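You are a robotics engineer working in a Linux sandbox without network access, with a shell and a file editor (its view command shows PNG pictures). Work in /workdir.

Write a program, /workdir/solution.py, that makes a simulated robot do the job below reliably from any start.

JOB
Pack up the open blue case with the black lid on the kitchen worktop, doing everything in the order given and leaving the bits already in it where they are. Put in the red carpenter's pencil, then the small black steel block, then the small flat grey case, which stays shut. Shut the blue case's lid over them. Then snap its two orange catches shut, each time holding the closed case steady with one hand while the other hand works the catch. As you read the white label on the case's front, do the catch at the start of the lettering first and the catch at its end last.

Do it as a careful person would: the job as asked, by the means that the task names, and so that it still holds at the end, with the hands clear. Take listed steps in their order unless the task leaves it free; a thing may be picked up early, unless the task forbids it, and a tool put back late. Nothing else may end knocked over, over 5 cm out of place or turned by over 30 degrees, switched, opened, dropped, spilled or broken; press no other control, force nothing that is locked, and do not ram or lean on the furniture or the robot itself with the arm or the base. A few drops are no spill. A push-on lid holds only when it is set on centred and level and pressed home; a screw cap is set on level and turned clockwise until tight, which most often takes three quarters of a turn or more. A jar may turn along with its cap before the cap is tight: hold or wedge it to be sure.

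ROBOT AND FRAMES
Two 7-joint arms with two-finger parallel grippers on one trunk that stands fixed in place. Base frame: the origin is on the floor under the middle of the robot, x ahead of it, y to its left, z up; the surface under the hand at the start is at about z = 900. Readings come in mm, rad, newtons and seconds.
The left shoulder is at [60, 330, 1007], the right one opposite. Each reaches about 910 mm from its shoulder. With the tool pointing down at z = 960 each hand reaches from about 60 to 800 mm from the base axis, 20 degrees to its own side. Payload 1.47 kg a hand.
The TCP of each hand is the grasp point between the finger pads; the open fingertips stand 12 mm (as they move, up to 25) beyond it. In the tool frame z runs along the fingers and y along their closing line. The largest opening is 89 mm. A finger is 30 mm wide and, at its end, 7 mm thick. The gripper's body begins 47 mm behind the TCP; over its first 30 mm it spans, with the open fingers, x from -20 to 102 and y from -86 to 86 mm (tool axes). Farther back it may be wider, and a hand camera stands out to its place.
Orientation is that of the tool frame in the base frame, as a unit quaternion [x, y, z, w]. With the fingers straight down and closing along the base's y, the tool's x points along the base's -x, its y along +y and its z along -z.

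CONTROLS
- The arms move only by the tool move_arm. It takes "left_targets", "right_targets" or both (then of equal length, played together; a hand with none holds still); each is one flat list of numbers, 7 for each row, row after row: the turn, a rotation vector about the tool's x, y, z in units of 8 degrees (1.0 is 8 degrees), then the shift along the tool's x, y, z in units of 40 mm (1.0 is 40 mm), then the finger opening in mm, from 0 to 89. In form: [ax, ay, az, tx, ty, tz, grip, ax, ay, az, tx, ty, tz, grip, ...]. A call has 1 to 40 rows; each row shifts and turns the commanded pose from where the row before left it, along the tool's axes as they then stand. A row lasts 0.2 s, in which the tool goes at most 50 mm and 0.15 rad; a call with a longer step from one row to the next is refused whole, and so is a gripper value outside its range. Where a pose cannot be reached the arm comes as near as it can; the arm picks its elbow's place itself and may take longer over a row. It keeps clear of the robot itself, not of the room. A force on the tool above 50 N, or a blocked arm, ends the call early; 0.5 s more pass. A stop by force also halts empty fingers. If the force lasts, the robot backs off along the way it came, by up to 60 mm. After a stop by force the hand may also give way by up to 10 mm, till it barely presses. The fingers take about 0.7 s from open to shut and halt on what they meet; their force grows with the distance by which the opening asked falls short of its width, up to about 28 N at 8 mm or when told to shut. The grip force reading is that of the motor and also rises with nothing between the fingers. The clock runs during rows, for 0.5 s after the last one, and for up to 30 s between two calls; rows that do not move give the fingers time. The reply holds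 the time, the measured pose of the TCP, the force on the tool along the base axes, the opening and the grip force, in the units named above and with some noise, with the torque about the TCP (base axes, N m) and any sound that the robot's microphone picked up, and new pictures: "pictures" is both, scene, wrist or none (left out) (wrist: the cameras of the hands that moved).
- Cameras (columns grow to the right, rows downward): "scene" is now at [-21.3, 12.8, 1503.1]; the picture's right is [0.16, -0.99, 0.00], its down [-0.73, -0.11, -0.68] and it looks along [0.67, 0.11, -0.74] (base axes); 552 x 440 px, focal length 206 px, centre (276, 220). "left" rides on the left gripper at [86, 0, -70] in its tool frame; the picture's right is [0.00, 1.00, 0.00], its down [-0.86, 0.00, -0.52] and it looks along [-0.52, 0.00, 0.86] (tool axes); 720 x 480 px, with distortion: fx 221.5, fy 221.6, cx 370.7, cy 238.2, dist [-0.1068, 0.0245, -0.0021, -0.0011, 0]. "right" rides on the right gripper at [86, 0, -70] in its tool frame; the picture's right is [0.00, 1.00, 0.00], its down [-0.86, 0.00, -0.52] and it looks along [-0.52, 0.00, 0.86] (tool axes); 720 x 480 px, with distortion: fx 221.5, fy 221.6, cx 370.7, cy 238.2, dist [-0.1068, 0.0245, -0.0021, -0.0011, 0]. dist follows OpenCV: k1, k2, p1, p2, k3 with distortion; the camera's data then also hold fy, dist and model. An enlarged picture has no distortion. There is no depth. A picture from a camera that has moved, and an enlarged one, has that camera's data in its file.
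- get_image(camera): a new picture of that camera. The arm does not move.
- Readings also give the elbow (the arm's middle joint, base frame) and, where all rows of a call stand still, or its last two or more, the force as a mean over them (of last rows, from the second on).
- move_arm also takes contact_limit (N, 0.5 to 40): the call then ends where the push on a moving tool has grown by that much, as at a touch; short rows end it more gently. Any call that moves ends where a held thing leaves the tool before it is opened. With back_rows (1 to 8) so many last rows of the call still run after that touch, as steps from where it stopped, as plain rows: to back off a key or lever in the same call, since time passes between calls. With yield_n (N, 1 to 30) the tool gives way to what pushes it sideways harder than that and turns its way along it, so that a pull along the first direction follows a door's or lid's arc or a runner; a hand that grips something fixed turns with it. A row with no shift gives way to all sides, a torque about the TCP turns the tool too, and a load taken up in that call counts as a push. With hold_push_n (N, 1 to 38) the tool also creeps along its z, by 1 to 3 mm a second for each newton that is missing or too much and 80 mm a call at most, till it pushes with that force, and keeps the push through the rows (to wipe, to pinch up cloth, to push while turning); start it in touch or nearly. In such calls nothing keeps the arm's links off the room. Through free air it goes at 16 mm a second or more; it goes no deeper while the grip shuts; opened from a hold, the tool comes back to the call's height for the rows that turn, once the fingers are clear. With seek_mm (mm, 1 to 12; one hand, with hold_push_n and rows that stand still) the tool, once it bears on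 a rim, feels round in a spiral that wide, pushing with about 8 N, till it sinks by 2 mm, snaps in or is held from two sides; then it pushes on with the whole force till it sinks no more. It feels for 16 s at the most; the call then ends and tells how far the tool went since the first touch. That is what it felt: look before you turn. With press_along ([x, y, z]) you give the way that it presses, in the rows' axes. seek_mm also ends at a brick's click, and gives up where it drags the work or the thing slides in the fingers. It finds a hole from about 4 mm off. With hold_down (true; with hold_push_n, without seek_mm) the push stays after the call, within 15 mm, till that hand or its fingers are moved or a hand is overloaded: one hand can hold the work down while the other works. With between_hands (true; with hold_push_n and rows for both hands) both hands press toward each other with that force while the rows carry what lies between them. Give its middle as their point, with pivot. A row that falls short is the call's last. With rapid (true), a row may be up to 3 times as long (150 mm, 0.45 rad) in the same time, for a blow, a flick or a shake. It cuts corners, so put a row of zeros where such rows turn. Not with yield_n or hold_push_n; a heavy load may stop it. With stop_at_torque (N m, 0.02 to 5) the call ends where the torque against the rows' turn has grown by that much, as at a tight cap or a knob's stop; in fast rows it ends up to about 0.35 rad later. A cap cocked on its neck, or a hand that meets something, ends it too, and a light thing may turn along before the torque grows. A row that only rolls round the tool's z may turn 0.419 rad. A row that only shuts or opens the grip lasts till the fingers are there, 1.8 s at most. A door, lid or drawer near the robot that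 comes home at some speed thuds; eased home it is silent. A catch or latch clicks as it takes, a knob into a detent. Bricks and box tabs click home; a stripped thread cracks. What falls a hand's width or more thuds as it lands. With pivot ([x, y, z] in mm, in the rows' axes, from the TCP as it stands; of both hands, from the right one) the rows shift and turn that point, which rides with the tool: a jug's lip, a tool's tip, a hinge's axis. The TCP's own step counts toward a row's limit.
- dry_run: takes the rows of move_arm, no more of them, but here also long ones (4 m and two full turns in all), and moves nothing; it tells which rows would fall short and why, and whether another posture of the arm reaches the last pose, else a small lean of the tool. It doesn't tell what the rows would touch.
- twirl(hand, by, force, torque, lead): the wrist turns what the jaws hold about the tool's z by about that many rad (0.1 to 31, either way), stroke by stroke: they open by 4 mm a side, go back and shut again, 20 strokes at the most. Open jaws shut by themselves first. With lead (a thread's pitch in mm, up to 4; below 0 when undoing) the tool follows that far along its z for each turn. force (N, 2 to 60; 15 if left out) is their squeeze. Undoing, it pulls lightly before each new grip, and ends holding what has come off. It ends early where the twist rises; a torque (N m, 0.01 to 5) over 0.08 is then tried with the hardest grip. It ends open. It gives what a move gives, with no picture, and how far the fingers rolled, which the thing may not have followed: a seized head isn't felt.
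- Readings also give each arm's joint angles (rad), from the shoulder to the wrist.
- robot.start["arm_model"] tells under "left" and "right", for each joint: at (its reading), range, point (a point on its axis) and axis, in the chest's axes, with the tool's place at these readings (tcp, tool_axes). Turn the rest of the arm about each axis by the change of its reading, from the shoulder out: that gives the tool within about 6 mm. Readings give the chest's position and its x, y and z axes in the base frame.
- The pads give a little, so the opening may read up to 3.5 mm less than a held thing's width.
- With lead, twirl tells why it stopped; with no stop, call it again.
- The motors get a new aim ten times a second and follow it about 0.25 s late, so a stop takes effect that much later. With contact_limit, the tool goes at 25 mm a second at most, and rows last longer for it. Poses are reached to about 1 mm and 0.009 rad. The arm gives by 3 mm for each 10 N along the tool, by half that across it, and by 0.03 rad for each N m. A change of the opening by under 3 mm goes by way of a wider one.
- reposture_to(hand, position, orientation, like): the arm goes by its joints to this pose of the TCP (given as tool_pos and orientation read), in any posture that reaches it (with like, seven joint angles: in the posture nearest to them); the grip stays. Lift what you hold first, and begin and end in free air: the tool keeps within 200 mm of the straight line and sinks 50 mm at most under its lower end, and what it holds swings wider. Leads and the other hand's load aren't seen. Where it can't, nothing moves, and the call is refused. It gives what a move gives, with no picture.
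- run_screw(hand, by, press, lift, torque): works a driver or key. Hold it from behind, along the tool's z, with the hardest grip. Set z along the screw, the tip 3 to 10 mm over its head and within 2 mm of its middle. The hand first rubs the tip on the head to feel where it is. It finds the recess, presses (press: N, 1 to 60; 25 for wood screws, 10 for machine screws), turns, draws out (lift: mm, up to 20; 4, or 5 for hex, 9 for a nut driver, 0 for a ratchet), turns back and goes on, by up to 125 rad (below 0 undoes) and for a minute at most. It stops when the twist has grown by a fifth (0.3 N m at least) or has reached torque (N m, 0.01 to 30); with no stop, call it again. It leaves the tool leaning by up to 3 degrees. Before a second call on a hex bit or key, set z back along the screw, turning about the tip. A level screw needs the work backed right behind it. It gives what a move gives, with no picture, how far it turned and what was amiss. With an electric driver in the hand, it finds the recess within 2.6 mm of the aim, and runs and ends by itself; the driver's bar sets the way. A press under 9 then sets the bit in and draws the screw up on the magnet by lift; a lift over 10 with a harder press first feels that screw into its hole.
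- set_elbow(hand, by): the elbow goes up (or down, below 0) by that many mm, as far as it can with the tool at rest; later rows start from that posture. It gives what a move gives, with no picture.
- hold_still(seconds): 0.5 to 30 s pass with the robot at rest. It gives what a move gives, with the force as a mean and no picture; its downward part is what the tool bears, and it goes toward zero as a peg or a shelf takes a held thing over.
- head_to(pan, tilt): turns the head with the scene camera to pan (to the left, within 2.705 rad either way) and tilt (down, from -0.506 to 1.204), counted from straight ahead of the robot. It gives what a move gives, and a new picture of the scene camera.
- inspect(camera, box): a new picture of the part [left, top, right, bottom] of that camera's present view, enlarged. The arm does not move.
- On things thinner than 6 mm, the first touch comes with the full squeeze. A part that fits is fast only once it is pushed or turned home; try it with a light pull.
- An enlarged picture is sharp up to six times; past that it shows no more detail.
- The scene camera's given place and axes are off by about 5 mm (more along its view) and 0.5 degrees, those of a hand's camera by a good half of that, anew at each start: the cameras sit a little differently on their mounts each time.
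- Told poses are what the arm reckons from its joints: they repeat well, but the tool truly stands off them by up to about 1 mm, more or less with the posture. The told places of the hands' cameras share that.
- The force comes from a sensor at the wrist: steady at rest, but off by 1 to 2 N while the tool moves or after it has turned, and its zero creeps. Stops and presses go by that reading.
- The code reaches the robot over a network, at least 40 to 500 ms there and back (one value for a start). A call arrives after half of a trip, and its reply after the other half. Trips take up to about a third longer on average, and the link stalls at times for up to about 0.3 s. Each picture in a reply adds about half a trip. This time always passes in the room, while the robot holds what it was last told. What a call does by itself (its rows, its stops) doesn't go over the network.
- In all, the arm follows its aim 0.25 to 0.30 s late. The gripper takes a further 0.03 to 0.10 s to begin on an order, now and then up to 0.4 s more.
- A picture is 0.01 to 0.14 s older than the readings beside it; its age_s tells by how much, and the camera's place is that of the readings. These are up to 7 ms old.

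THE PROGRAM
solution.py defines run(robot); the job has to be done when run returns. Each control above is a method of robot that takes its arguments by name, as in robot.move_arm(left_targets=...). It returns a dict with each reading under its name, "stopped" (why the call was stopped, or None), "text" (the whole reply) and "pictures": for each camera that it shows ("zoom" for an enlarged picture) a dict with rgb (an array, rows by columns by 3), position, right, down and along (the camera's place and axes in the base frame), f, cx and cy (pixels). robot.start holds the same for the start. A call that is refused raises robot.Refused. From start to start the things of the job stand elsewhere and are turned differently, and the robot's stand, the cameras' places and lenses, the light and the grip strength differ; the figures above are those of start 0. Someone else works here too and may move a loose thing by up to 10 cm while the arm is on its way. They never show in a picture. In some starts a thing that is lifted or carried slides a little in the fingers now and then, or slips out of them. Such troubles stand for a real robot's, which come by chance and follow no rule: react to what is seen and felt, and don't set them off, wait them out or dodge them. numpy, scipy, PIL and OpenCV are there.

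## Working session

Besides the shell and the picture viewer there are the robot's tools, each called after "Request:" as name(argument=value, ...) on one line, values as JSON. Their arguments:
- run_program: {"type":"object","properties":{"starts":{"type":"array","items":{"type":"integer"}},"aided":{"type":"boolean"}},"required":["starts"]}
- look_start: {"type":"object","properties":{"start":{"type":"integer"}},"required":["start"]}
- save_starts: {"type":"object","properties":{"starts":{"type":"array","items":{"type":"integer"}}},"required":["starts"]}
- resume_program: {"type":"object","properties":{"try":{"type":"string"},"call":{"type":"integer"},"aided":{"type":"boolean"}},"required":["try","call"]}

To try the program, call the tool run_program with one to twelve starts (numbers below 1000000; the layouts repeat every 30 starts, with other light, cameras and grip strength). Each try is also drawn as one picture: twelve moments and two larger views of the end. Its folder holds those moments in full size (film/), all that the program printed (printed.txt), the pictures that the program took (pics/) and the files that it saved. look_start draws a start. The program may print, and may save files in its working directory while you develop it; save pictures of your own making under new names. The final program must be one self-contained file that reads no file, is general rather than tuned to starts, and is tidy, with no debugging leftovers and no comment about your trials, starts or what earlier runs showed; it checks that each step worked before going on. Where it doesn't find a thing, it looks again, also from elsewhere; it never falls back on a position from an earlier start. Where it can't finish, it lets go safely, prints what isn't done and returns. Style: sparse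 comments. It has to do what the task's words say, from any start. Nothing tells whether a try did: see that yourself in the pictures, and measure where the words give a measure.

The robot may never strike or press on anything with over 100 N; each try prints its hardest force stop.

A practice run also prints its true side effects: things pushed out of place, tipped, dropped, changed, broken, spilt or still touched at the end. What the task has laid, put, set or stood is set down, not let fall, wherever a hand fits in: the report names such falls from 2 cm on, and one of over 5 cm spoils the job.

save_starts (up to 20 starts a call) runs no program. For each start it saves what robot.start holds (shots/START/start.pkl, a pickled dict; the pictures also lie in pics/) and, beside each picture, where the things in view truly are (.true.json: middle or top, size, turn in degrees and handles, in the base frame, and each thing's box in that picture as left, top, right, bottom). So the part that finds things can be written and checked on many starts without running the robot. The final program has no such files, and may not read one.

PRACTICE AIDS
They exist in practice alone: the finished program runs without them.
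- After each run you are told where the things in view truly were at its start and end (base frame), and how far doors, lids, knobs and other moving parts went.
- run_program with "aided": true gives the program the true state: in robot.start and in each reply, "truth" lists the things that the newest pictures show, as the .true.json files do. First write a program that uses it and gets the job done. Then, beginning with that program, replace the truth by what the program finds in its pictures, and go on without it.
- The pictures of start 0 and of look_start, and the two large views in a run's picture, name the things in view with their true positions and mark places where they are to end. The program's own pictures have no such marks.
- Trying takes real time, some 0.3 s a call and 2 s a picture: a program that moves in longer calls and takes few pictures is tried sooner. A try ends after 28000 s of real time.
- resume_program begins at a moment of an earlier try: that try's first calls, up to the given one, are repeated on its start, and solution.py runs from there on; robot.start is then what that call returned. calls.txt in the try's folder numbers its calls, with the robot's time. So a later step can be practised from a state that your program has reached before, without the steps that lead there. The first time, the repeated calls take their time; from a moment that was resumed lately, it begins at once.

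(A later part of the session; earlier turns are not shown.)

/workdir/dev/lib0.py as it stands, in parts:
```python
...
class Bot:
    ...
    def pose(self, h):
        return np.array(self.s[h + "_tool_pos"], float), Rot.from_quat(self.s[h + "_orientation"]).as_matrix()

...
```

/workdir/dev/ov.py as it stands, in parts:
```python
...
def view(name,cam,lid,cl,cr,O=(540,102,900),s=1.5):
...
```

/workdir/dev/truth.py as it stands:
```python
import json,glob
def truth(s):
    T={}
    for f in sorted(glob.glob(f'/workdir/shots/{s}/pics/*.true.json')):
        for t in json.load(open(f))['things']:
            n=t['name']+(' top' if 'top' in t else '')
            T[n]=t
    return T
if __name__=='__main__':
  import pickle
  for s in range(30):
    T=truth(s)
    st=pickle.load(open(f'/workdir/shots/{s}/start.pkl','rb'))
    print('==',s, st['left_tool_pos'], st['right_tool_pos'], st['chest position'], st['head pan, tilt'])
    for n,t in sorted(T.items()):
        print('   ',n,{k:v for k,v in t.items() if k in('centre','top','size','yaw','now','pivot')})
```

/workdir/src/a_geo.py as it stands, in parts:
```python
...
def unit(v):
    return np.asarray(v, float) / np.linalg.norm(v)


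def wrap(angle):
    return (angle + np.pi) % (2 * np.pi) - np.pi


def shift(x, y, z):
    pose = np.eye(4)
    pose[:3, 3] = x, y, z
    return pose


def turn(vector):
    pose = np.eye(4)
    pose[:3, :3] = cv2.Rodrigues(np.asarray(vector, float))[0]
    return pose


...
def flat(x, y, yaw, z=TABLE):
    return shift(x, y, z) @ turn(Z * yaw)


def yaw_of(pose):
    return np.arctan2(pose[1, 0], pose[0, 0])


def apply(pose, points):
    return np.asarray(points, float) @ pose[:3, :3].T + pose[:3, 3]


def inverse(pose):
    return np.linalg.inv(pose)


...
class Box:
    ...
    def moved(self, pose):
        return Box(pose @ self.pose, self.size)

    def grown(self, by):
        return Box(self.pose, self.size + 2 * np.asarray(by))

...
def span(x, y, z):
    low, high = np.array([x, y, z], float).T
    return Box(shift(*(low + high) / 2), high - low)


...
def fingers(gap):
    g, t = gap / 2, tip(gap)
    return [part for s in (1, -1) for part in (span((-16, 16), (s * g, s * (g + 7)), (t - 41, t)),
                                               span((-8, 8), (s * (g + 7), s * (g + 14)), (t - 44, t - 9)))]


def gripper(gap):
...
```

View /workdir/dev/m.png

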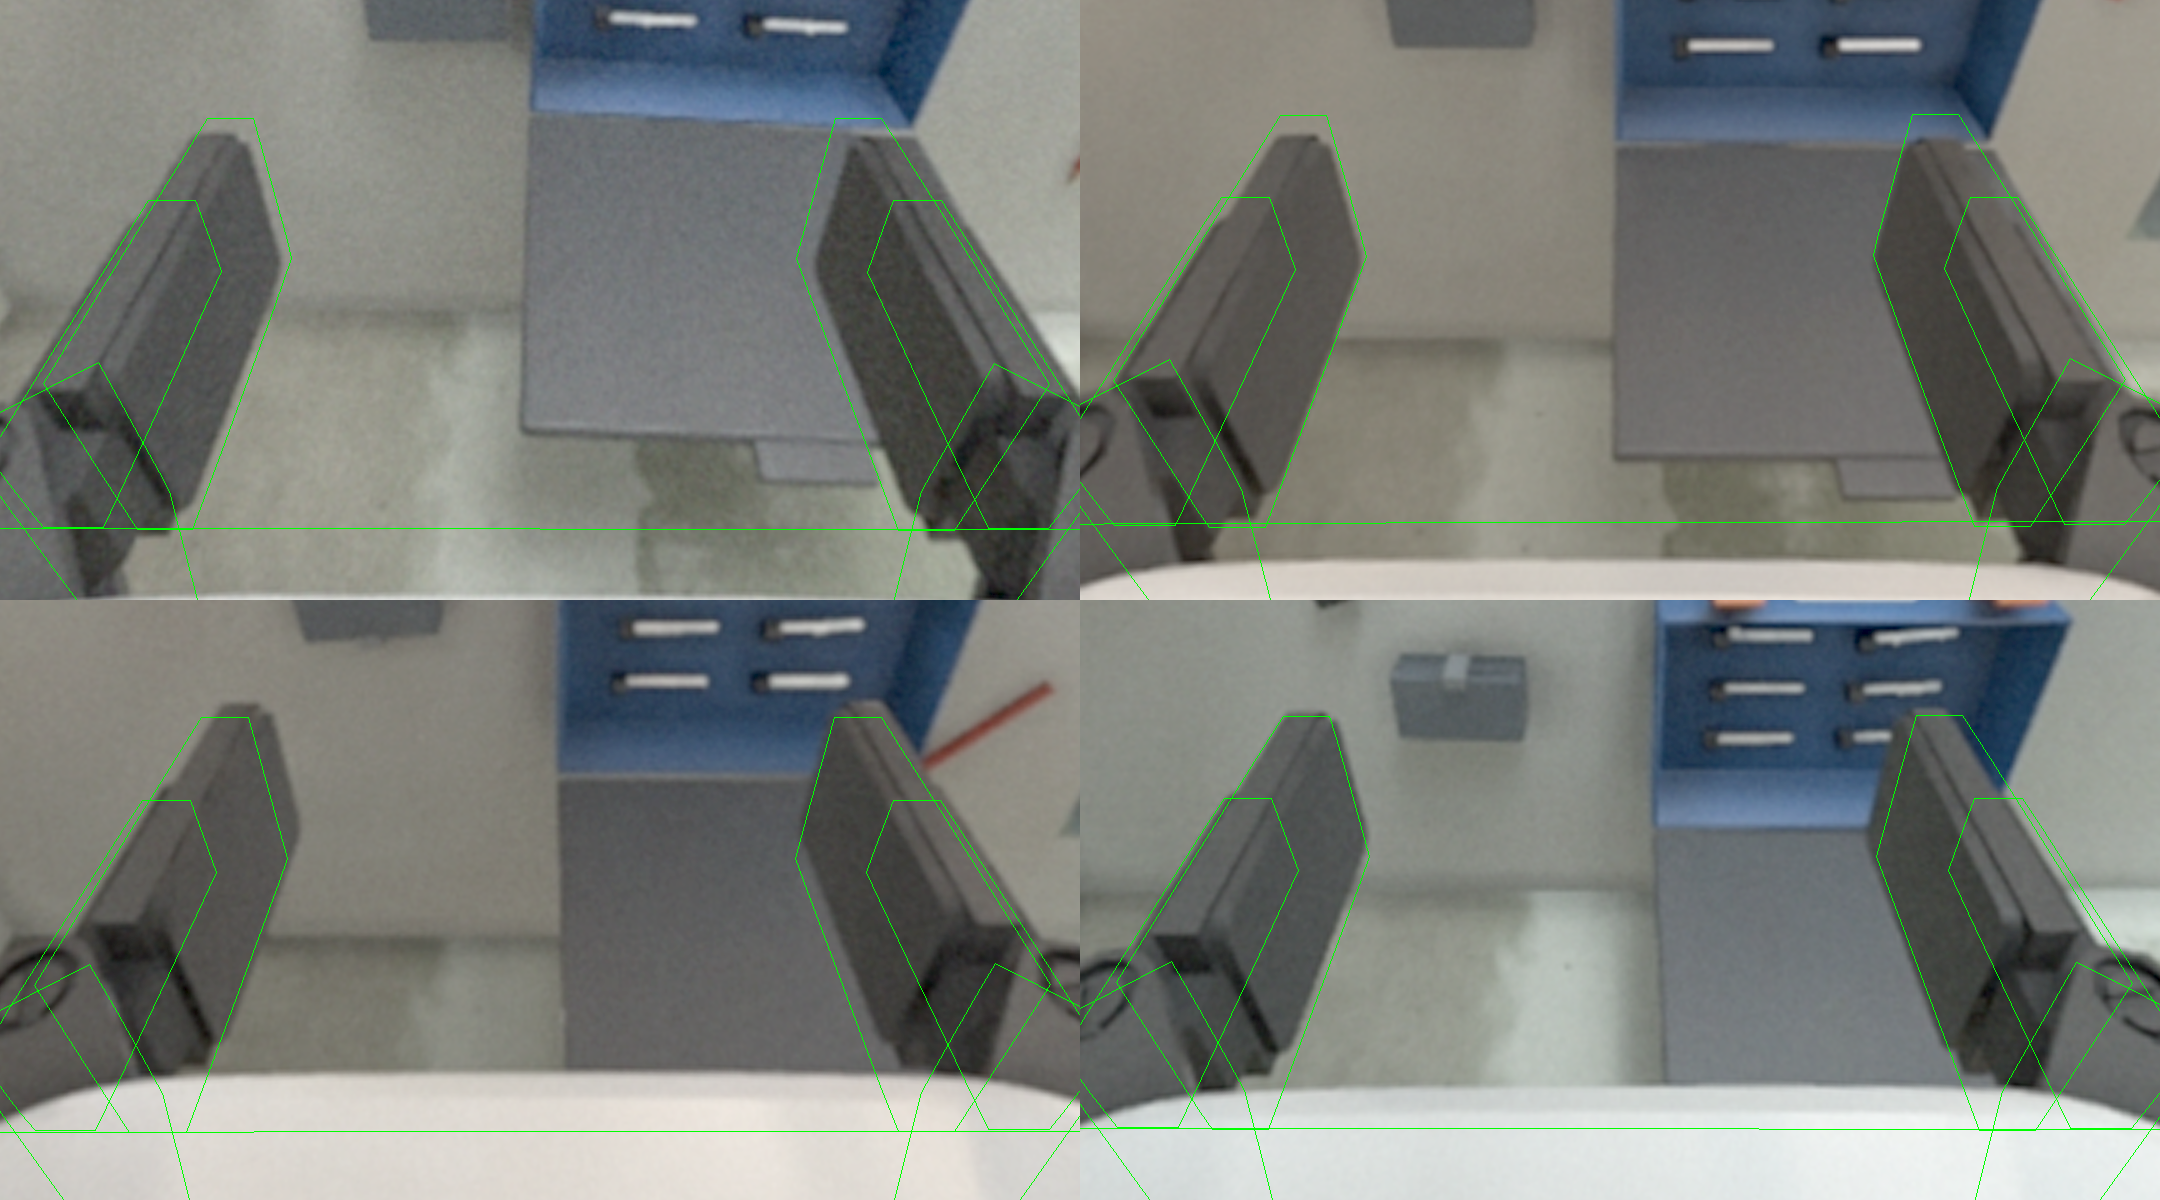

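```bash
cd /workdir/src; cat > b_things.py <<'E'

# The things. The blue case's frame lies under its middle, with x toward the hinge; its label reads from +y to -y.

SIZES = {"pencil": [(150, 13, 8)],
         "steel block": [(35, 20, 18), (20, 18, 35)],
         "grey case": [(110, 70, 31)]}
FLOOR, RIM, INNER = 4, 70, np.array([106, 146])
SHELL = span((-110, 110), (-150, 150), (0, RIM))
WALLS = [wall for s in (1, -1) for wall in (span((s * 106, s * 110), (-150, 150), (0, RIM)),
                                            span((-110, 110), (s * 146, s * 150), (0, RIM)))]
LID_TOP, TAB_END = 80, 236
CATCH_Y = {"left": 96, "right": -96}


def lid_frame(angle):
    return shift(110, 0, 74) @ turn(Y * angle)


def catch_frame(side, angle):
    return shift(-115, CATCH_Y[side], 48) @ turn(-Y * angle)


def lid_parts(case, angle):
    parts = span((-220, 0), (-150, 150), (0, 6)), span((-TAB_END, -220), (-30, 30), (0, 6))
    return [part.moved(case @ lid_frame(angle)) for part in parts]


def catch_parts(case, side, angle):
    parts = span((-2, 2), (-18, 18), (0, 38)), span((-2, 18), (-18, 18), (34, 38))
    return [part.moved(case @ catch_frame(side, angle)) for part in parts]

E
cat > c_see.py <<'E'

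# Seeing

class View:
    """A picture freed of distortion, as colour ratios that hardly change with the light."""

    def __init__(self, picture, offset=0.0):
        rgb, f = np.asarray(picture["rgb"], np.float32), picture["f"]
        self.K = np.array([[f, 0, picture["cx"]], [0, picture.get("fy", f), picture["cy"]], [0, 0, 1]], float)
        self.hidden = np.zeros(rgb.shape[:2], bool)
        if picture.get("dist") is not None:
            lens, (h, w) = self.K.copy(), rgb.shape[:2]
            self.K[:2, 2] += 40, 30
            u, v = cv2.initUndistortRectifyMap(lens, np.array(picture["dist"], float), None, self.K,
                                               (w + 80, h + 60), cv2.CV_32FC1)
            rgb = cv2.remap(rgb, u, v, cv2.INTER_LINEAR, borderMode=cv2.BORDER_REPLICATE)
            self.hidden = (u < 1) | (v < 1) | (u > w - 2) | (v > h - 2)
        self.eye = np.array(picture["position"], float) + offset
        self.axes = np.array([picture["right"], picture["down"], picture["along"]], float)
        self.log = np.log(cv2.GaussianBlur(rgb, (0, 0), 0.8) + 6)
        r, g, b = np.moveaxis(self.log, -1, 0)
        self.dark, self.blue, self.red = -(r + g + b) / 3, b - r, r - g

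    def depth(self, points):
        return (points - self.eye) @ self.axes[2]

    def project(self, points):
        p = (points - self.eye) @ self.axes.T @ self.K.T
        return p[..., :2] / np.maximum(p[..., 2:], 1e-3)

    def scale(self, point):
        """Pixels for each mm at this point."""
        return self.K[0, 0] / max(self.depth(point), 20)

    def on_level(self, pixels, z):
        rays = np.c_[pixels, np.ones(len(pixels))] @ inverse(self.K).T @ self.axes
        return self.eye + rays * (z - self.eye[2]) / np.minimum(rays[:, 2:], -1e-3)

    def cover(self, boxes):
        mask = np.zeros(self.hidden.shape, np.uint8)
        for box in boxes:
            points = box.points(12)
            points = points[self.depth(points) > 5]
            if len(points):
                cv2.fillConvexPoly(mask, cv2.convexHull(self.project(points).round().astype(np.int32)), 1)
        return mask > 0


def sample(image, pixels):
    return map_coordinates(image, [pixels[..., 1], pixels[..., 0]], order=1, mode="nearest")


def masked(mask, pixels):
    return map_coordinates(mask, [pixels[..., 1], pixels[..., 0]], order=0, cval=1)


def outline(view, box):
    """Points of a box's outline in its own frame, and their outward normals in the picture."""
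    eye, half = apply(inverse(box.pose), view.eye), box.size / 2
    points, normals = [np.zeros((0, 3))], [np.zeros((0, 2))]
    for i, sj, sk in itertools.product(range(3), (1, -1), (1, -1)):
        j, k = (i + 1) % 3, (i + 2) % 3
        if (sj * eye[j] > half[j]) == (sk * eye[k] > half[k]):
            continue
        n = int(np.clip(box.size[i] * view.scale(box.centre) / 2, 2, 120))
        edge = np.zeros((n, 3))
        edge[:, i], edge[:, j], edge[:, k] = (np.arange(n) + 0.5 - n / 2) / n * 1.8 * half[i], sj * half[j], sk * half[k]
        plane = np.cross(edge[0] - eye, np.eye(3)[i])
        plane *= np.sign(plane @ edge[0])
        points.append(edge)
        normals.append(np.tile(unit((view.axes @ box.pose[:3, :3] @ plane)[:2]), (n, 1)))
    return np.vstack(points), np.vstack(normals)


class Fit:
    """Adjusts x until the outline of the boxes shape(x) lies where the image falls off outward.

    The search narrows from reach (mm). seen is the share of the outline that is in view, match the share of that
    which lies on an edge, and contrast the typical height of that edge.
    """

    def __init__(self, view, image, shape, x, reach, hidden, least=0.12):
        self.x, self.seen, self.match, self.contrast = np.array(x, float), 0.0, 0.0, 0.0
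        for narrow in (1, 1, 0.6, 0.4, 0.25, 0.15):
            self.boxes = shape(self.x)
            scale = view.scale(self.boxes[0].centre)
            local, normals = zip(*(outline(view, box) for box in self.boxes))

            def pixels(values):
                return np.vstack([view.project(apply(box.pose, p)) for box, p in zip(shape(values), local)])

            at, normals = pixels(self.x), np.vstack(normals)
            use = ~masked(hidden, at) & ~masked(hidden, at + 2 * normals)
            if use.sum() < 8:
                self.match = 0.0
                return
            at, normals = at[use], normals[use]
            width = np.clip(max(reach * narrow, 2) * scale, 3, 60)
            steps = np.arange(-width - 2, width + 2.1, 0.5)
            across = at[:, None] + steps[:, None] * normals[:, None]
            profile = gaussian_filter1d(sample(image, across), 1.0, axis=1)
            fall = np.where(masked(hidden, across[:, 4:-4]), 0, profile[:, 2:-6] - profile[:, 6:-2])
            best = (fall * (1 - 0.3 * (steps[4:-4] / width) ** 2)).argmax(1)
            rows = np.arange(len(at))
            miss, height = steps[4:-4][best], profile[rows, best] - profile[rows, best + 8]
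            J = np.array([((pixels(self.x + d)[use] - at) * normals).sum(1) / 1e-3 for d in np.eye(len(x)) * 1e-3]).T
            damping = np.diag(1e-3 * (J ** 2).sum(0) + 0.05 * scale ** 2)
            step = np.zeros(len(x))
            for spread in (1, 0.5, 0.3, 0.2):
                weight = np.clip(height / least - 0.5, 0, 1) / (1 + ((miss - J @ step) / (spread * width)) ** 2)
                step = np.linalg.solve(J.T * weight @ J + damping, J.T * weight @ miss)
            self.x = self.x + step
            on_edge = (np.abs(miss - J @ step) < 0.8 + 1.5 * scale) & (height > least)
            self.seen, self.match, self.contrast = use.mean(), on_edge.mean(), np.median(height)
        self.boxes = shape(self.x)


def blobs(view, mask, z):
    """Middle, length, width and direction of each patch of the mask that lies within the arms' range at height z."""
    found = []
    for contour in cv2.findContours(mask.astype(np.uint8), cv2.RETR_LIST, cv2.CHAIN_APPROX_SIMPLE)[0]:
        if cv2.contourArea(contour) >= 15:
            (x, y), (a, b), angle = cv2.minAreaRect(view.on_level(contour[:, 0], z)[:, :2].astype(np.float32))
            if 200 < x < 950 and abs(y) < 850:
                found.append((np.array([x, y]), max(a, b), min(a, b), (angle + 90 * (b > a)) * DEG))
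    return found


def camera_offset(view, tool, gap):
    """How far a hand's camera sits off its told place, in tool axes, from where it shows the open fingers."""
    pads = [pad.grown([-0.3, 0, -0.5]) for pad in fingers(gap)[::2]]
    hidden = view.hidden | view.cover([part.grown(2).moved(tool) for part in gripper(gap)[4:]])
    fit = Fit(view, view.dark, lambda x: [pad.moved(tool @ shift(*-x)) for pad in pads], [0, 0, 0], 6, hidden)
    return fit.x, fit.match


def fit_case(view, guess, reach):
    hidden = view.hidden | (cv2.dilate(view.red, np.ones((7, 7))) > 0.45)
    return Fit(view, view.blue, lambda x: [SHELL.moved(flat(*x))], guess, reach, hidden, least=0.2)


def find_case(view, last=None):
    if last is not None:
        fit = fit_case(view, [*last[:2, 3], yaw_of(last)], 10)
        if fit.match > 0.7 and fit.seen > 0.35:
            return flat(*fit.x)
    mask = cv2.morphologyEx(((view.blue > 0.5) & ~view.hidden).astype(np.uint8), cv2.MORPH_OPEN, np.ones((3, 3)))
    fits = [fit_case(view, [*middle, yaw], 40) for middle, length, width, _ in blobs(view, mask, TABLE + 55)
            if length > 220 and width > 150 for yaw in (0, -0.3, 0.3)]
    if fits:
        fit = fit_case(view, max(fits, key=lambda f: f.match * f.seen).x, 8)
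        if fit.match > 0.6 and fit.seen > 0.5:
            return flat(*fit.x)
    return None


def find_thing(view, name, hidden, level=TABLE):
    """The box of the named thing where it lies flat at this level, or None."""
    if name == "pencil":
        image, masks = view.red, [view.red > t for t in (0.4, 0.6)]
    else:
        image = view.dark
        smooth = cv2.GaussianBlur(image, (0, 0), 1.0)
        masks = [smooth > t for t in np.arange(*np.percentile(smooth, [20, 99.99]), 0.1)]
    best, best_score, tried = None, 0, []
    for mask, size in itertools.product(masks, SIZES[name]):
        for middle, length, width, yaw in blobs(view, mask & ~hidden, level + 0.7 * size[2]):
            slack = 10 + size[2] * np.linalg.norm(middle - view.eye[:2]) / (view.eye[2] - level)
            if not (0.55 * size[0] < length < 1.2 * size[0] + slack and 0.55 * size[1] < width < 1.1 * size[1] + slack):
                continue
            key = np.r_[middle, length, size[2], 20 * np.cos(2 * yaw), 20 * np.sin(2 * yaw)]
            if any(np.abs(key - other).max() < 6 for other in tried):
                continue
            tried.append(key)
            short = (size[0] - length) / 2
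            starts = [(0, 0)] if name == "pencil" else [(0, 0), (0, 0.7), (0, -0.7), (0, np.pi / 2)]
            for along, swing in starts + [(short, 0), (-short, 0)] * int(abs(short) > 5):
                guess = [*middle + along * np.array([np.cos(yaw), np.sin(yaw)]), yaw + swing]
                fit = Fit(view, image, lambda x: [Box(flat(*x, level + size[2] / 2), size)], guess,
                          4 + size[1] / 6, hidden, least=0.3 if name == "steel block" else 0.12)
                score = fit.match * fit.seen ** 0.5 * min(fit.contrast, 1) ** 0.25
                if fit.match > 0.72 and fit.seen > 0.55 and score > best_score and looks_like(view, name, fit.boxes[0], hidden):
                    best, best_score = fit.boxes[0], score
                    best.fit = fit
                if fit.match > 0.93:
                    break
    return best


def looks_like(view, name, box, hidden):
    inside = view.cover([box.grown(-2)]) & ~hidden
    around = view.cover([box.grown([14, 14, 0])]) & ~view.cover([box.grown([6, 6, 0])]) & ~hidden
    if not inside.any() or not around.any():
        return False
    r, g, b = np.median(view.log[inside], 0) - np.median(view.log[around], 0)
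    box.col = np.round([r, g, b], 2)
    if name == "pencil":
        return r - g > 0.3 and g - b < 0.5 * (r - g)
    return abs(r - b) < 0.45 and g < (-0.4 if name == "steel block" else -0.15)

E
cat > ../dev/build.sh <<'E'
cd /workdir; cat src/[a-y]_*.py > dev/sol.py
E
cat > ../dev/t2.py <<'E'
import sys,pickle,time
from sol import *
from truth import truth
np.set_printoptions(precision=1,suppress=True,linewidth=200)
NM={'pencil':'carpenter pencil','steel block':'steel spacer','grey case':'driver bit case'}
for s in range(30):
  st=pickle.load(open(f'/workdir/shots/{s}/start.pkl','rb'));Tr=truth(s)
  for h in('left','right'):
    c=st['pictures'][h]; t0=time.time()
    T=shift(*st[h+'_tool_pos'])@turn(Rotation.from_quat(st[h+'_orientation']).as_rotvec())
    off,m=camera_offset(View(c),T,88.8)
    v=View(c,T[:3,:3]@off); v.hidden|=v.cover([b.grown(1.5).moved(T) for b in gripper(88.8)])
    C=find_case(v); t=Tr['boring bit case']
    o=f'{s:2d} {h[0]} off {off} m {m:.2f} case '+('None' if C is None else str(np.r_[C[:2,3]-t['centre'][:2],yaw_of(C)/DEG-t['yaw']-90]))
    if C is not None:
      hid=v.hidden|v.cover([b.grown(3) for b in [SHELL.moved(C)]+lid_parts(C,95*DEG)+catch_parts(C,'left',.78)+catch_parts(C,'right',.78)])
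      for n in (['pencil'] if h=='left' else ['steel block','grey case']):
        b=find_thing(v,n,hid); t=Tr[NM[n]]
        o+=f' | {n[:3]} '+('None' if b is None else str(np.r_[b.centre[:2]-t['centre'][:2],wrap(2*(yaw_of(b.pose)-t['yaw']*DEG))/2/DEG])+f' {b.size[2]:.0f} {b.fit.match:.2f} {b.fit.seen:.2f} {b.fit.contrast:.2f} {b.col}')
    print(o,f'{time.time()-t0:.1f}s')
E
cd ../dev; sh build.sh; python3 t2.py
```

```text
 0 l off [ 1.2 -1.8 -1.2] m 0.61 case [-4.9 -6.2  0.3] | pen [ -4.9 -12.6  -0.5] 8 1.00 1.00 0.62 [-0.1 -0.7 -0.8] 0.1s
 0 r off [-3.9 -3.8  5.3] m 0.85 case [-2.9  3.  -0.4] | ste [-1.2  1.  -9.3] 18 0.86 1.00 0.98 [-1.1 -1.1 -1.1] | gre [-0.4  2.5 -0.4] 31 0.74 1.00 0.48 [-0.6 -0.6 -0.5] 3.3s
 1 l off [-1.6 -0.4  3.6] m 0.98 case [ 4.  -5.7  0.3] | pen [-2.3 -2.8  2.1] 8 1.00 0.56 0.68 [-0.1 -0.8 -0.9] 0.1s
 1 r off [-3.  -0.4  4.3] m 1.00 case [-1.   0.6 -0.5] | ste [-1.1  2.7 -1.7] 18 0.93 1.00 0.91 [-1.1 -1.  -1. ] | gre None 3.8s
 2 l off [  6.    3.5 -12. ] m 0.54 case [-3.4 -9.2 -0.8] | pen [-9.2  3.7 -0.4] 8 1.00 1.00 0.73 [-0.  -0.8 -0.8] 0.1s
 2 r off [-0.4 -2.1 -4.1] m 0.76 case [-2.6 -0.7 -0.1] | ste [-0.7 -1.9  3.4] 18 1.00 1.00 0.74 [-1.  -1.  -0.9] | gre [-2.1 -0.2 -0.4] 31 0.99 1.00 0.44 [-0.6 -0.5 -0.4] 2.8s
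 3 l off [ 2.1 -1.7 -0.9] m 0.68 case [-2.3 -5.4 -0.5] | pen [-9.7  6.5  0.8] 8 1.00 1.00 0.67 [-0.  -0.7 -0.7] 0.1s
 3 r off [-5.6 -0.7  6.4] m 0.78 case [-3.5  0.6 -0. ] | ste [-0.9 -0.6 -2.9] 18 1.00 1.00 1.01 [-1.2 -1.2 -1.1] | gre [-2.2 -1.   1.2] 31 1.00 1.00 0.50 [-0.6 -0.5 -0.4] 2.8s
 4 l off [ 2.  -3.3 -0.6] m 0.67 case [-4.3 -4.6  0.8] | pen [-12.7  -2.6   1.3] 8 0.98 1.00 0.66 [-0.1 -0.7 -0.8] 0.1s
 4 r off [ 1.4  1.5 -2.1] m 0.89 case [-1.  -1.3 -0.7] | ste [-1.8 -3.4  8.6] 18 0.82 1.00 0.87 [-1.1 -1.  -1. ] | gre [ 0.1 -3.1  0.1] 31 0.96 1.00 0.44 [-0.6 -0.5 -0.4] 2.5s
 5 l off [-4.2  0.5  1.7] m 0.94 case None 0.1s
 5 r off [0.5 0.4 1. ] m 0.93 case [-1.1 -2.3 -1.6] | ste [-6.7  4.7 -0.6] 35 0.96 1.00 0.77 [-1. -1. -1.] | gre [-0.7 -0.1 -0.2] 31 0.95 1.00 0.41 [-0.6 -0.5 -0.4] 3.1s
 6 l off [-2.9 -0.8 -1.5] m 0.76 case [-3.2 -2.   0.7] | pen [ 5.6 10.4 -0.9] 8 0.99 1.00 0.71 [-0.  -0.7 -0.8] 0.1s
 6 r off [-2.2  0.5 -0.2] m 0.92 case [-2.   0.6  0.1] | ste [-2.4 -1.6  4.8] 35 0.97 1.00 0.76 [-1.  -1.  -0.9] | gre [ 0.1 -2.7  0.2] 31 0.97 0.84 0.47 [-0.6 -0.5 -0.4] 2.3s
 7 l off [ 5.2 -1.9 -0.2] m 0.58 case [-2.  -2.2 -0. ] | pen [-8.1  5.6  0.5] 8 1.00 1.00 0.70 [ 0.1 -0.6 -0.7] 0.1s
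 7 r off [-2.4  3.8  5.3] m 0.81 case [-1.7 -0.6 -0.5] | ste [-5.4  0.2 -1.8] 35 1.00 1.00 0.79 [-1. -1. -1.] | gre [-1.  -0.  -0.6] 31 0.95 1.00 0.50 [-0.6 -0.6 -0.5] 2.4s
 8 l off [-1.8 -2.1  4.2] m 0.69 case [-3.8 -0.6  0.7] | pen [-6.4 -5.6 -0.5] 8 1.00 0.97 0.65 [-0.  -0.7 -0.7] 0.1s
 8 r off [-1.9  0.6 -0.6] m 0.69 case [-2.5 -2.4 -0.9] | ste [-0.9 -3.9  5.8] 18 1.00 1.00 0.87 [-1.1 -1.1 -1. ] | gre [-0.2 -4.   0.3] 31 0.96 0.93 0.50 [-0.6 -0.6 -0.4] 3.4s
 9 l off [ 3.9 -0.9 -4.5] m 0.82 case [-1.1 -6.9 -0.4] | pen [-9.2 -5.6  0.2] 8 1.00 1.00 0.66 [-0.  -0.7 -0.7] 0.1s
 9 r off [ 0.5 -1.2  2.2] m 0.91 case [-0.1 -0.7  0.1] | ste [-0.6 -2.4  9.4] 18 0.92 1.00 1.00 [-1.2 -1.1 -1.1] | gre [ 0.5 -4.8 -0.1] 31 0.98 0.76 0.47 [-0.6 -0.6 -0.4] 5.1s
10 l off [-1.4 -2.6  5.2] m 0.62 case [-1.9 -3.4 -0.4] | pen [ 7.7 -7.2  0.8] 8 0.97 1.00 0.70 [-0.1 -0.7 -0.8] 0.1s
10 r off [-1.9 -1.9  3.8] m 0.93 case [-4.2  0.5 -0.2] | ste [-3.   0.9 10.5] 18 0.89 1.00 0.86 [-1.1 -1.  -1. ] | gre [-5.9 -0.4 -0.6] 31 1.00 0.57 0.40 [-0.6 -0.5 -0.4] 5.0s
11 l off [0.  1.3 1.9] m 0.82 case [ 2.3 -4.2 -0.5] | pen [-5.4  4.1  0.5] 8 1.00 1.00 0.69 [-0.1 -0.8 -0.8] 0.1s
11 r off [-0.9 -0.5 -0.9] m 0.89 case [-2.  -0.1 -0.1] | ste [-431.1  -54.8   85. ] 35 0.79 1.00 0.75 [-1.  -0.9 -0.8] | gre [-2.4  1.5  0. ] 31 0.80 0.76 0.34 [-0.6 -0.6 -0.5] 3.6s
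12 l off [-0.1  0.9 -1.7] m 0.86 case [-3.  -3.1  0.8] | pen [ 9.4 -7.7  0.1] 8 0.94 1.00 0.65 [-0.1 -0.7 -0.7] 0.1s
12 r off [-4.3  2.1  1.2] m 0.96 case None 0.1s
13 l off [-2.5  2.9  5. ] m 0.82 case None 0.1s
13 r off [-1.4  3.7 -0.8] m 0.86 case [-1.1  0.4 -0.1] | ste [-0.9 -1.3  4.2] 18 1.00 1.00 0.94 [-1. -1. -1.] | gre [ 1.2 -0.5 -0.8] 31 0.94 1.00 0.36 [-0.6 -0.5 -0.4] 5.2s
14 l off [-4.1 -0.3  3.6] m 0.87 case [ 0.5 -1.9 -0.1] | pen [15.4  1.2  0.6] 8 0.97 1.00 0.61 [-0.1 -0.6 -0.7] 0.1s
14 r off [ 0.9 -0.1 -7.5] m 0.95 case [-3.4 -0.4 -0.5] | ste [-8.6  1.5  4.2] 35 1.00 1.00 1.02 [-1.2 -1.1 -1.1] | gre [-3.7 -0.8  0.1] 31 0.95 0.92 0.46 [-0.7 -0.6 -0.5] 2.2s
15 l off [ 3.7 -0.7 -4.2] m 0.63 case [-1.4 -2.3 -0.3] | pen [ 7.9 35.4  1.1] 8 0.79 0.76 0.65 [-0.  -0.6 -0.6] 0.2s
15 r off [ 2.7 -0.4 -3.7] m 0.76 case None 0.1s
16 l off [-3.9  1.7  3.3] m 0.88 case [-3.3 -6.7 -0.4] | pen [-12.6  -4.   -0.2] 8 0.97 1.00 0.48 [-0.2 -0.6 -0.7] 0.1s
16 r off [-1.1 -1.  -1.2] m 0.88 case [ 3.8  4.  -0.3] | ste [ 3.1 -1.9  8.2] 18 0.83 1.00 0.89 [-1. -1. -1.] | gre [ 4.7 -2.1 -0.1] 31 0.99 1.00 0.46 [-0.6 -0.6 -0.5] 5.4s
17 l off [-4.8  0.3  3.1] m 0.70 case None 0.1s
17 r off [-1.4 -1.5 -4.8] m 0.91 case None 0.1s
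18 l off [ 1.9  1.9 -5.6] m 0.69 case [-4.2 -4.7  0.2] | pen None 0.1s
18 r off [-1.4  5.1  2. ] m 0.93 case [-3.8  0.1 -0.6] | ste [-1.7 -1.4  0.4] 18 1.00 1.00 0.89 [-1.1 -1.  -1. ] | gre [-1.8 -1.2 -0.7] 31 0.96 1.00 0.43 [-0.6 -0.5 -0.4] 3.0s
19 l off [ 7.3 -5.6 -1.7] m 0.55 case [-3.7 -5.2 -0.3] | pen [-12.3  -6.4   0.2] 8 1.00 1.00 0.69 [-0.  -0.7 -0.7] 0.1s
19 r off [-0.2  1.8 -2.9] m 0.67 case [-3.5 -2.7 -0. ] | ste [-336.3   66.3   65. ] 35 0.88 1.00 1.22 [-1.2 -1.1 -1. ] | gre [-5.9 -3.1 -1.1] 31 1.00 1.00 0.50 [-0.6 -0.6 -0.4] 3.7s
20 l off [-4.   1.3  1.3] m 0.91 case [-1.6 -3.2  0.1] | pen [  1.5 -11.   -2.3] 8 1.00 0.78 0.62 [ 0.  -0.6 -0.6] 0.1s
20 r off [-1.5  2.7 -2.9] m 0.95 case [-1.8 -2.6 -0.2] | ste [-0.7 -3.4  4. ] 18 1.00 1.00 0.90 [-1.1 -1.1 -1. ] | gre [ 0.4 -4.3  0.1] 31 0.94 1.00 0.43 [-0.6 -0.5 -0.4] 3.1s
21 l off [0.8 1.2 5.1] m 0.87 case [-1.9 -4.2  0.5] | pen [ -1.2 -12.4  -0.3] 8 1.00 1.00 0.68 [ 0.  -0.6 -0.6] 0.1s
21 r off [-3.6 -1.   0.1] m 0.91 case [-2.5  3.2 -0. ] | ste [-2.6  1.3 -2.5] 18 1.00 1.00 0.89 [-1.1 -1.  -1. ] | gre [-1.5  0.1 -0.1] 31 0.94 1.00 0.36 [-0.6 -0.5 -0.4] 5.1s
22 l off [ 4.8 -0.7  2. ] m 0.58 case [-8.6 -5.  -0.2] | pen [-15.5 -11.1  -1.5] 8 0.93 1.00 0.71 [ 0.  -0.7 -0.7] 0.1s
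22 r off [-2.  -1.6  0.1] m 0.63 case [-1.   4.4 -0.1] | ste [ -95.7 -208.2   40.7] 35 0.88 1.00 1.07 [-1.2 -1.2 -1.1] | gre [-0.7 -0.  -0.2] 31 1.00 0.85 0.51 [-0.7 -0.6 -0.5] 3.8s
23 l off [ 5.8 -1.1 -2.3] m 0.58 case [-7.2 -3.8  0.2] | pen [  1.2 -11.1  -1.4] 8 1.00 1.00 0.74 [ 0.  -0.7 -0.7] 0.1s
23 r off [ 5.4  0.4 -1.4] m 0.61 case None 0.1s
24 l off [-0.4 -0.9  3.1] m 0.94 case [-0.6 -6.2 -0.3] | pen [-7.1 -1.9  1. ] 8 0.90 1.00 0.69 [-0.1 -0.8 -0.9] 0.1s
24 r off [-0.2  1.1 -4. ] m 0.89 case [-2.6 -0.9 -0.1] | ste [-1.5 -2.  11.2] 18 0.92 1.00 0.97 [-1.2 -1.2 -1.2] | gre [-2.5 -1.8 -0.4] 31 0.95 1.00 0.40 [-0.6 -0.6 -0.5] 3.3s
25 l off [ 2.7 -4.   1.6] m 0.66 case [-9.7 -2.3  1.1] | pen [3.  4.4 1. ] 8 0.97 1.00 0.73 [-0.  -0.8 -0.8] 0.1s
25 r off [-2.  -1.4 -1.4] m 0.98 case [-2.1 -1.8 -1.2] | ste [-2.4  0.5 -9.9] 18 0.92 1.00 1.05 [-1.1 -1.1 -1.1] | gre [-0.5 -0.4  0.4] 31 0.94 1.00 0.39 [-0.6 -0.5 -0.4] 3.6s
26 l off [-1.6  1.8  1.7] m 0.88 case [-1.  -2.   0.1] | pen None 0.1s
26 r off [-0.7 -0.1  1.7] m 0.95 case [-5.9  2.1 -0.1] | ste [-4.3  1.7 11. ] 18 0.96 1.00 0.93 [-1.1 -1.1 -1.1] | gre [-4.5  2.7 -0.7] 31 0.97 1.00 0.44 [-0.6 -0.5 -0.4] 4.5s
27 l off [-0.4  0.6  2.6] m 0.78 case [-1.4 -5.  -0.6] | pen [8.5 8.  0.1] 8 0.96 1.00 0.64 [-0.  -0.7 -0.7] 0.1s
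27 r off [ 0.7 -0.  -2.4] m 0.92 case [-0.1 -3.  -1. ] | ste [ 1.5 -3.8  1.1] 18 1.00 1.00 0.81 [-1. -1. -1.] | gre [ 2.3 -4.7  0.3] 31 0.95 1.00 0.41 [-0.6 -0.5 -0.4] 3.7s
28 l off [ 7.5 -4.9 -3.4] m 0.61 case [ 1.1 -6.1 -1.3] | pen [20.7 -3.5  0.4] 8 1.00 1.00 0.69 [ 0.  -0.6 -0.7] 0.1s
28 r off [-3.1  1.   1.2] m 0.84 case [-2.3  0.3 -0.1] | ste [0.6 2.  0.4] 18 1.00 0.75 1.22 [-1.3 -1.3 -1.3] | gre None 4.3s
29 l off [ 4.9 -3.5 -8.6] m 0.66 case [-1.6 -7.9 -0.2] | pen [ -5.6 -15.   -0. ] 8 1.00 1.00 0.76 [-0.1 -0.8 -0.9] 0.1s
29 r off [ 1.8  0.8 -1.2] m 0.73 case [ 2.   0.2 -0.2] | ste [ 0.2 -1.1 -8. ] 18 0.96 1.00 1.05 [-1.2 -1.2 -1.2] | gre [ 1.4 -2.9  0. ] 31 0.99 1.00 0.48 [-0.6 -0.5 -0.4] 2.3s/workdir/dev/sol.py:347: RuntimeWarning: invalid value encountered in scalar power
  score = fit.match * fit.seen ** 0.5 * min(fit.contrast, 1) ** 0.25
```

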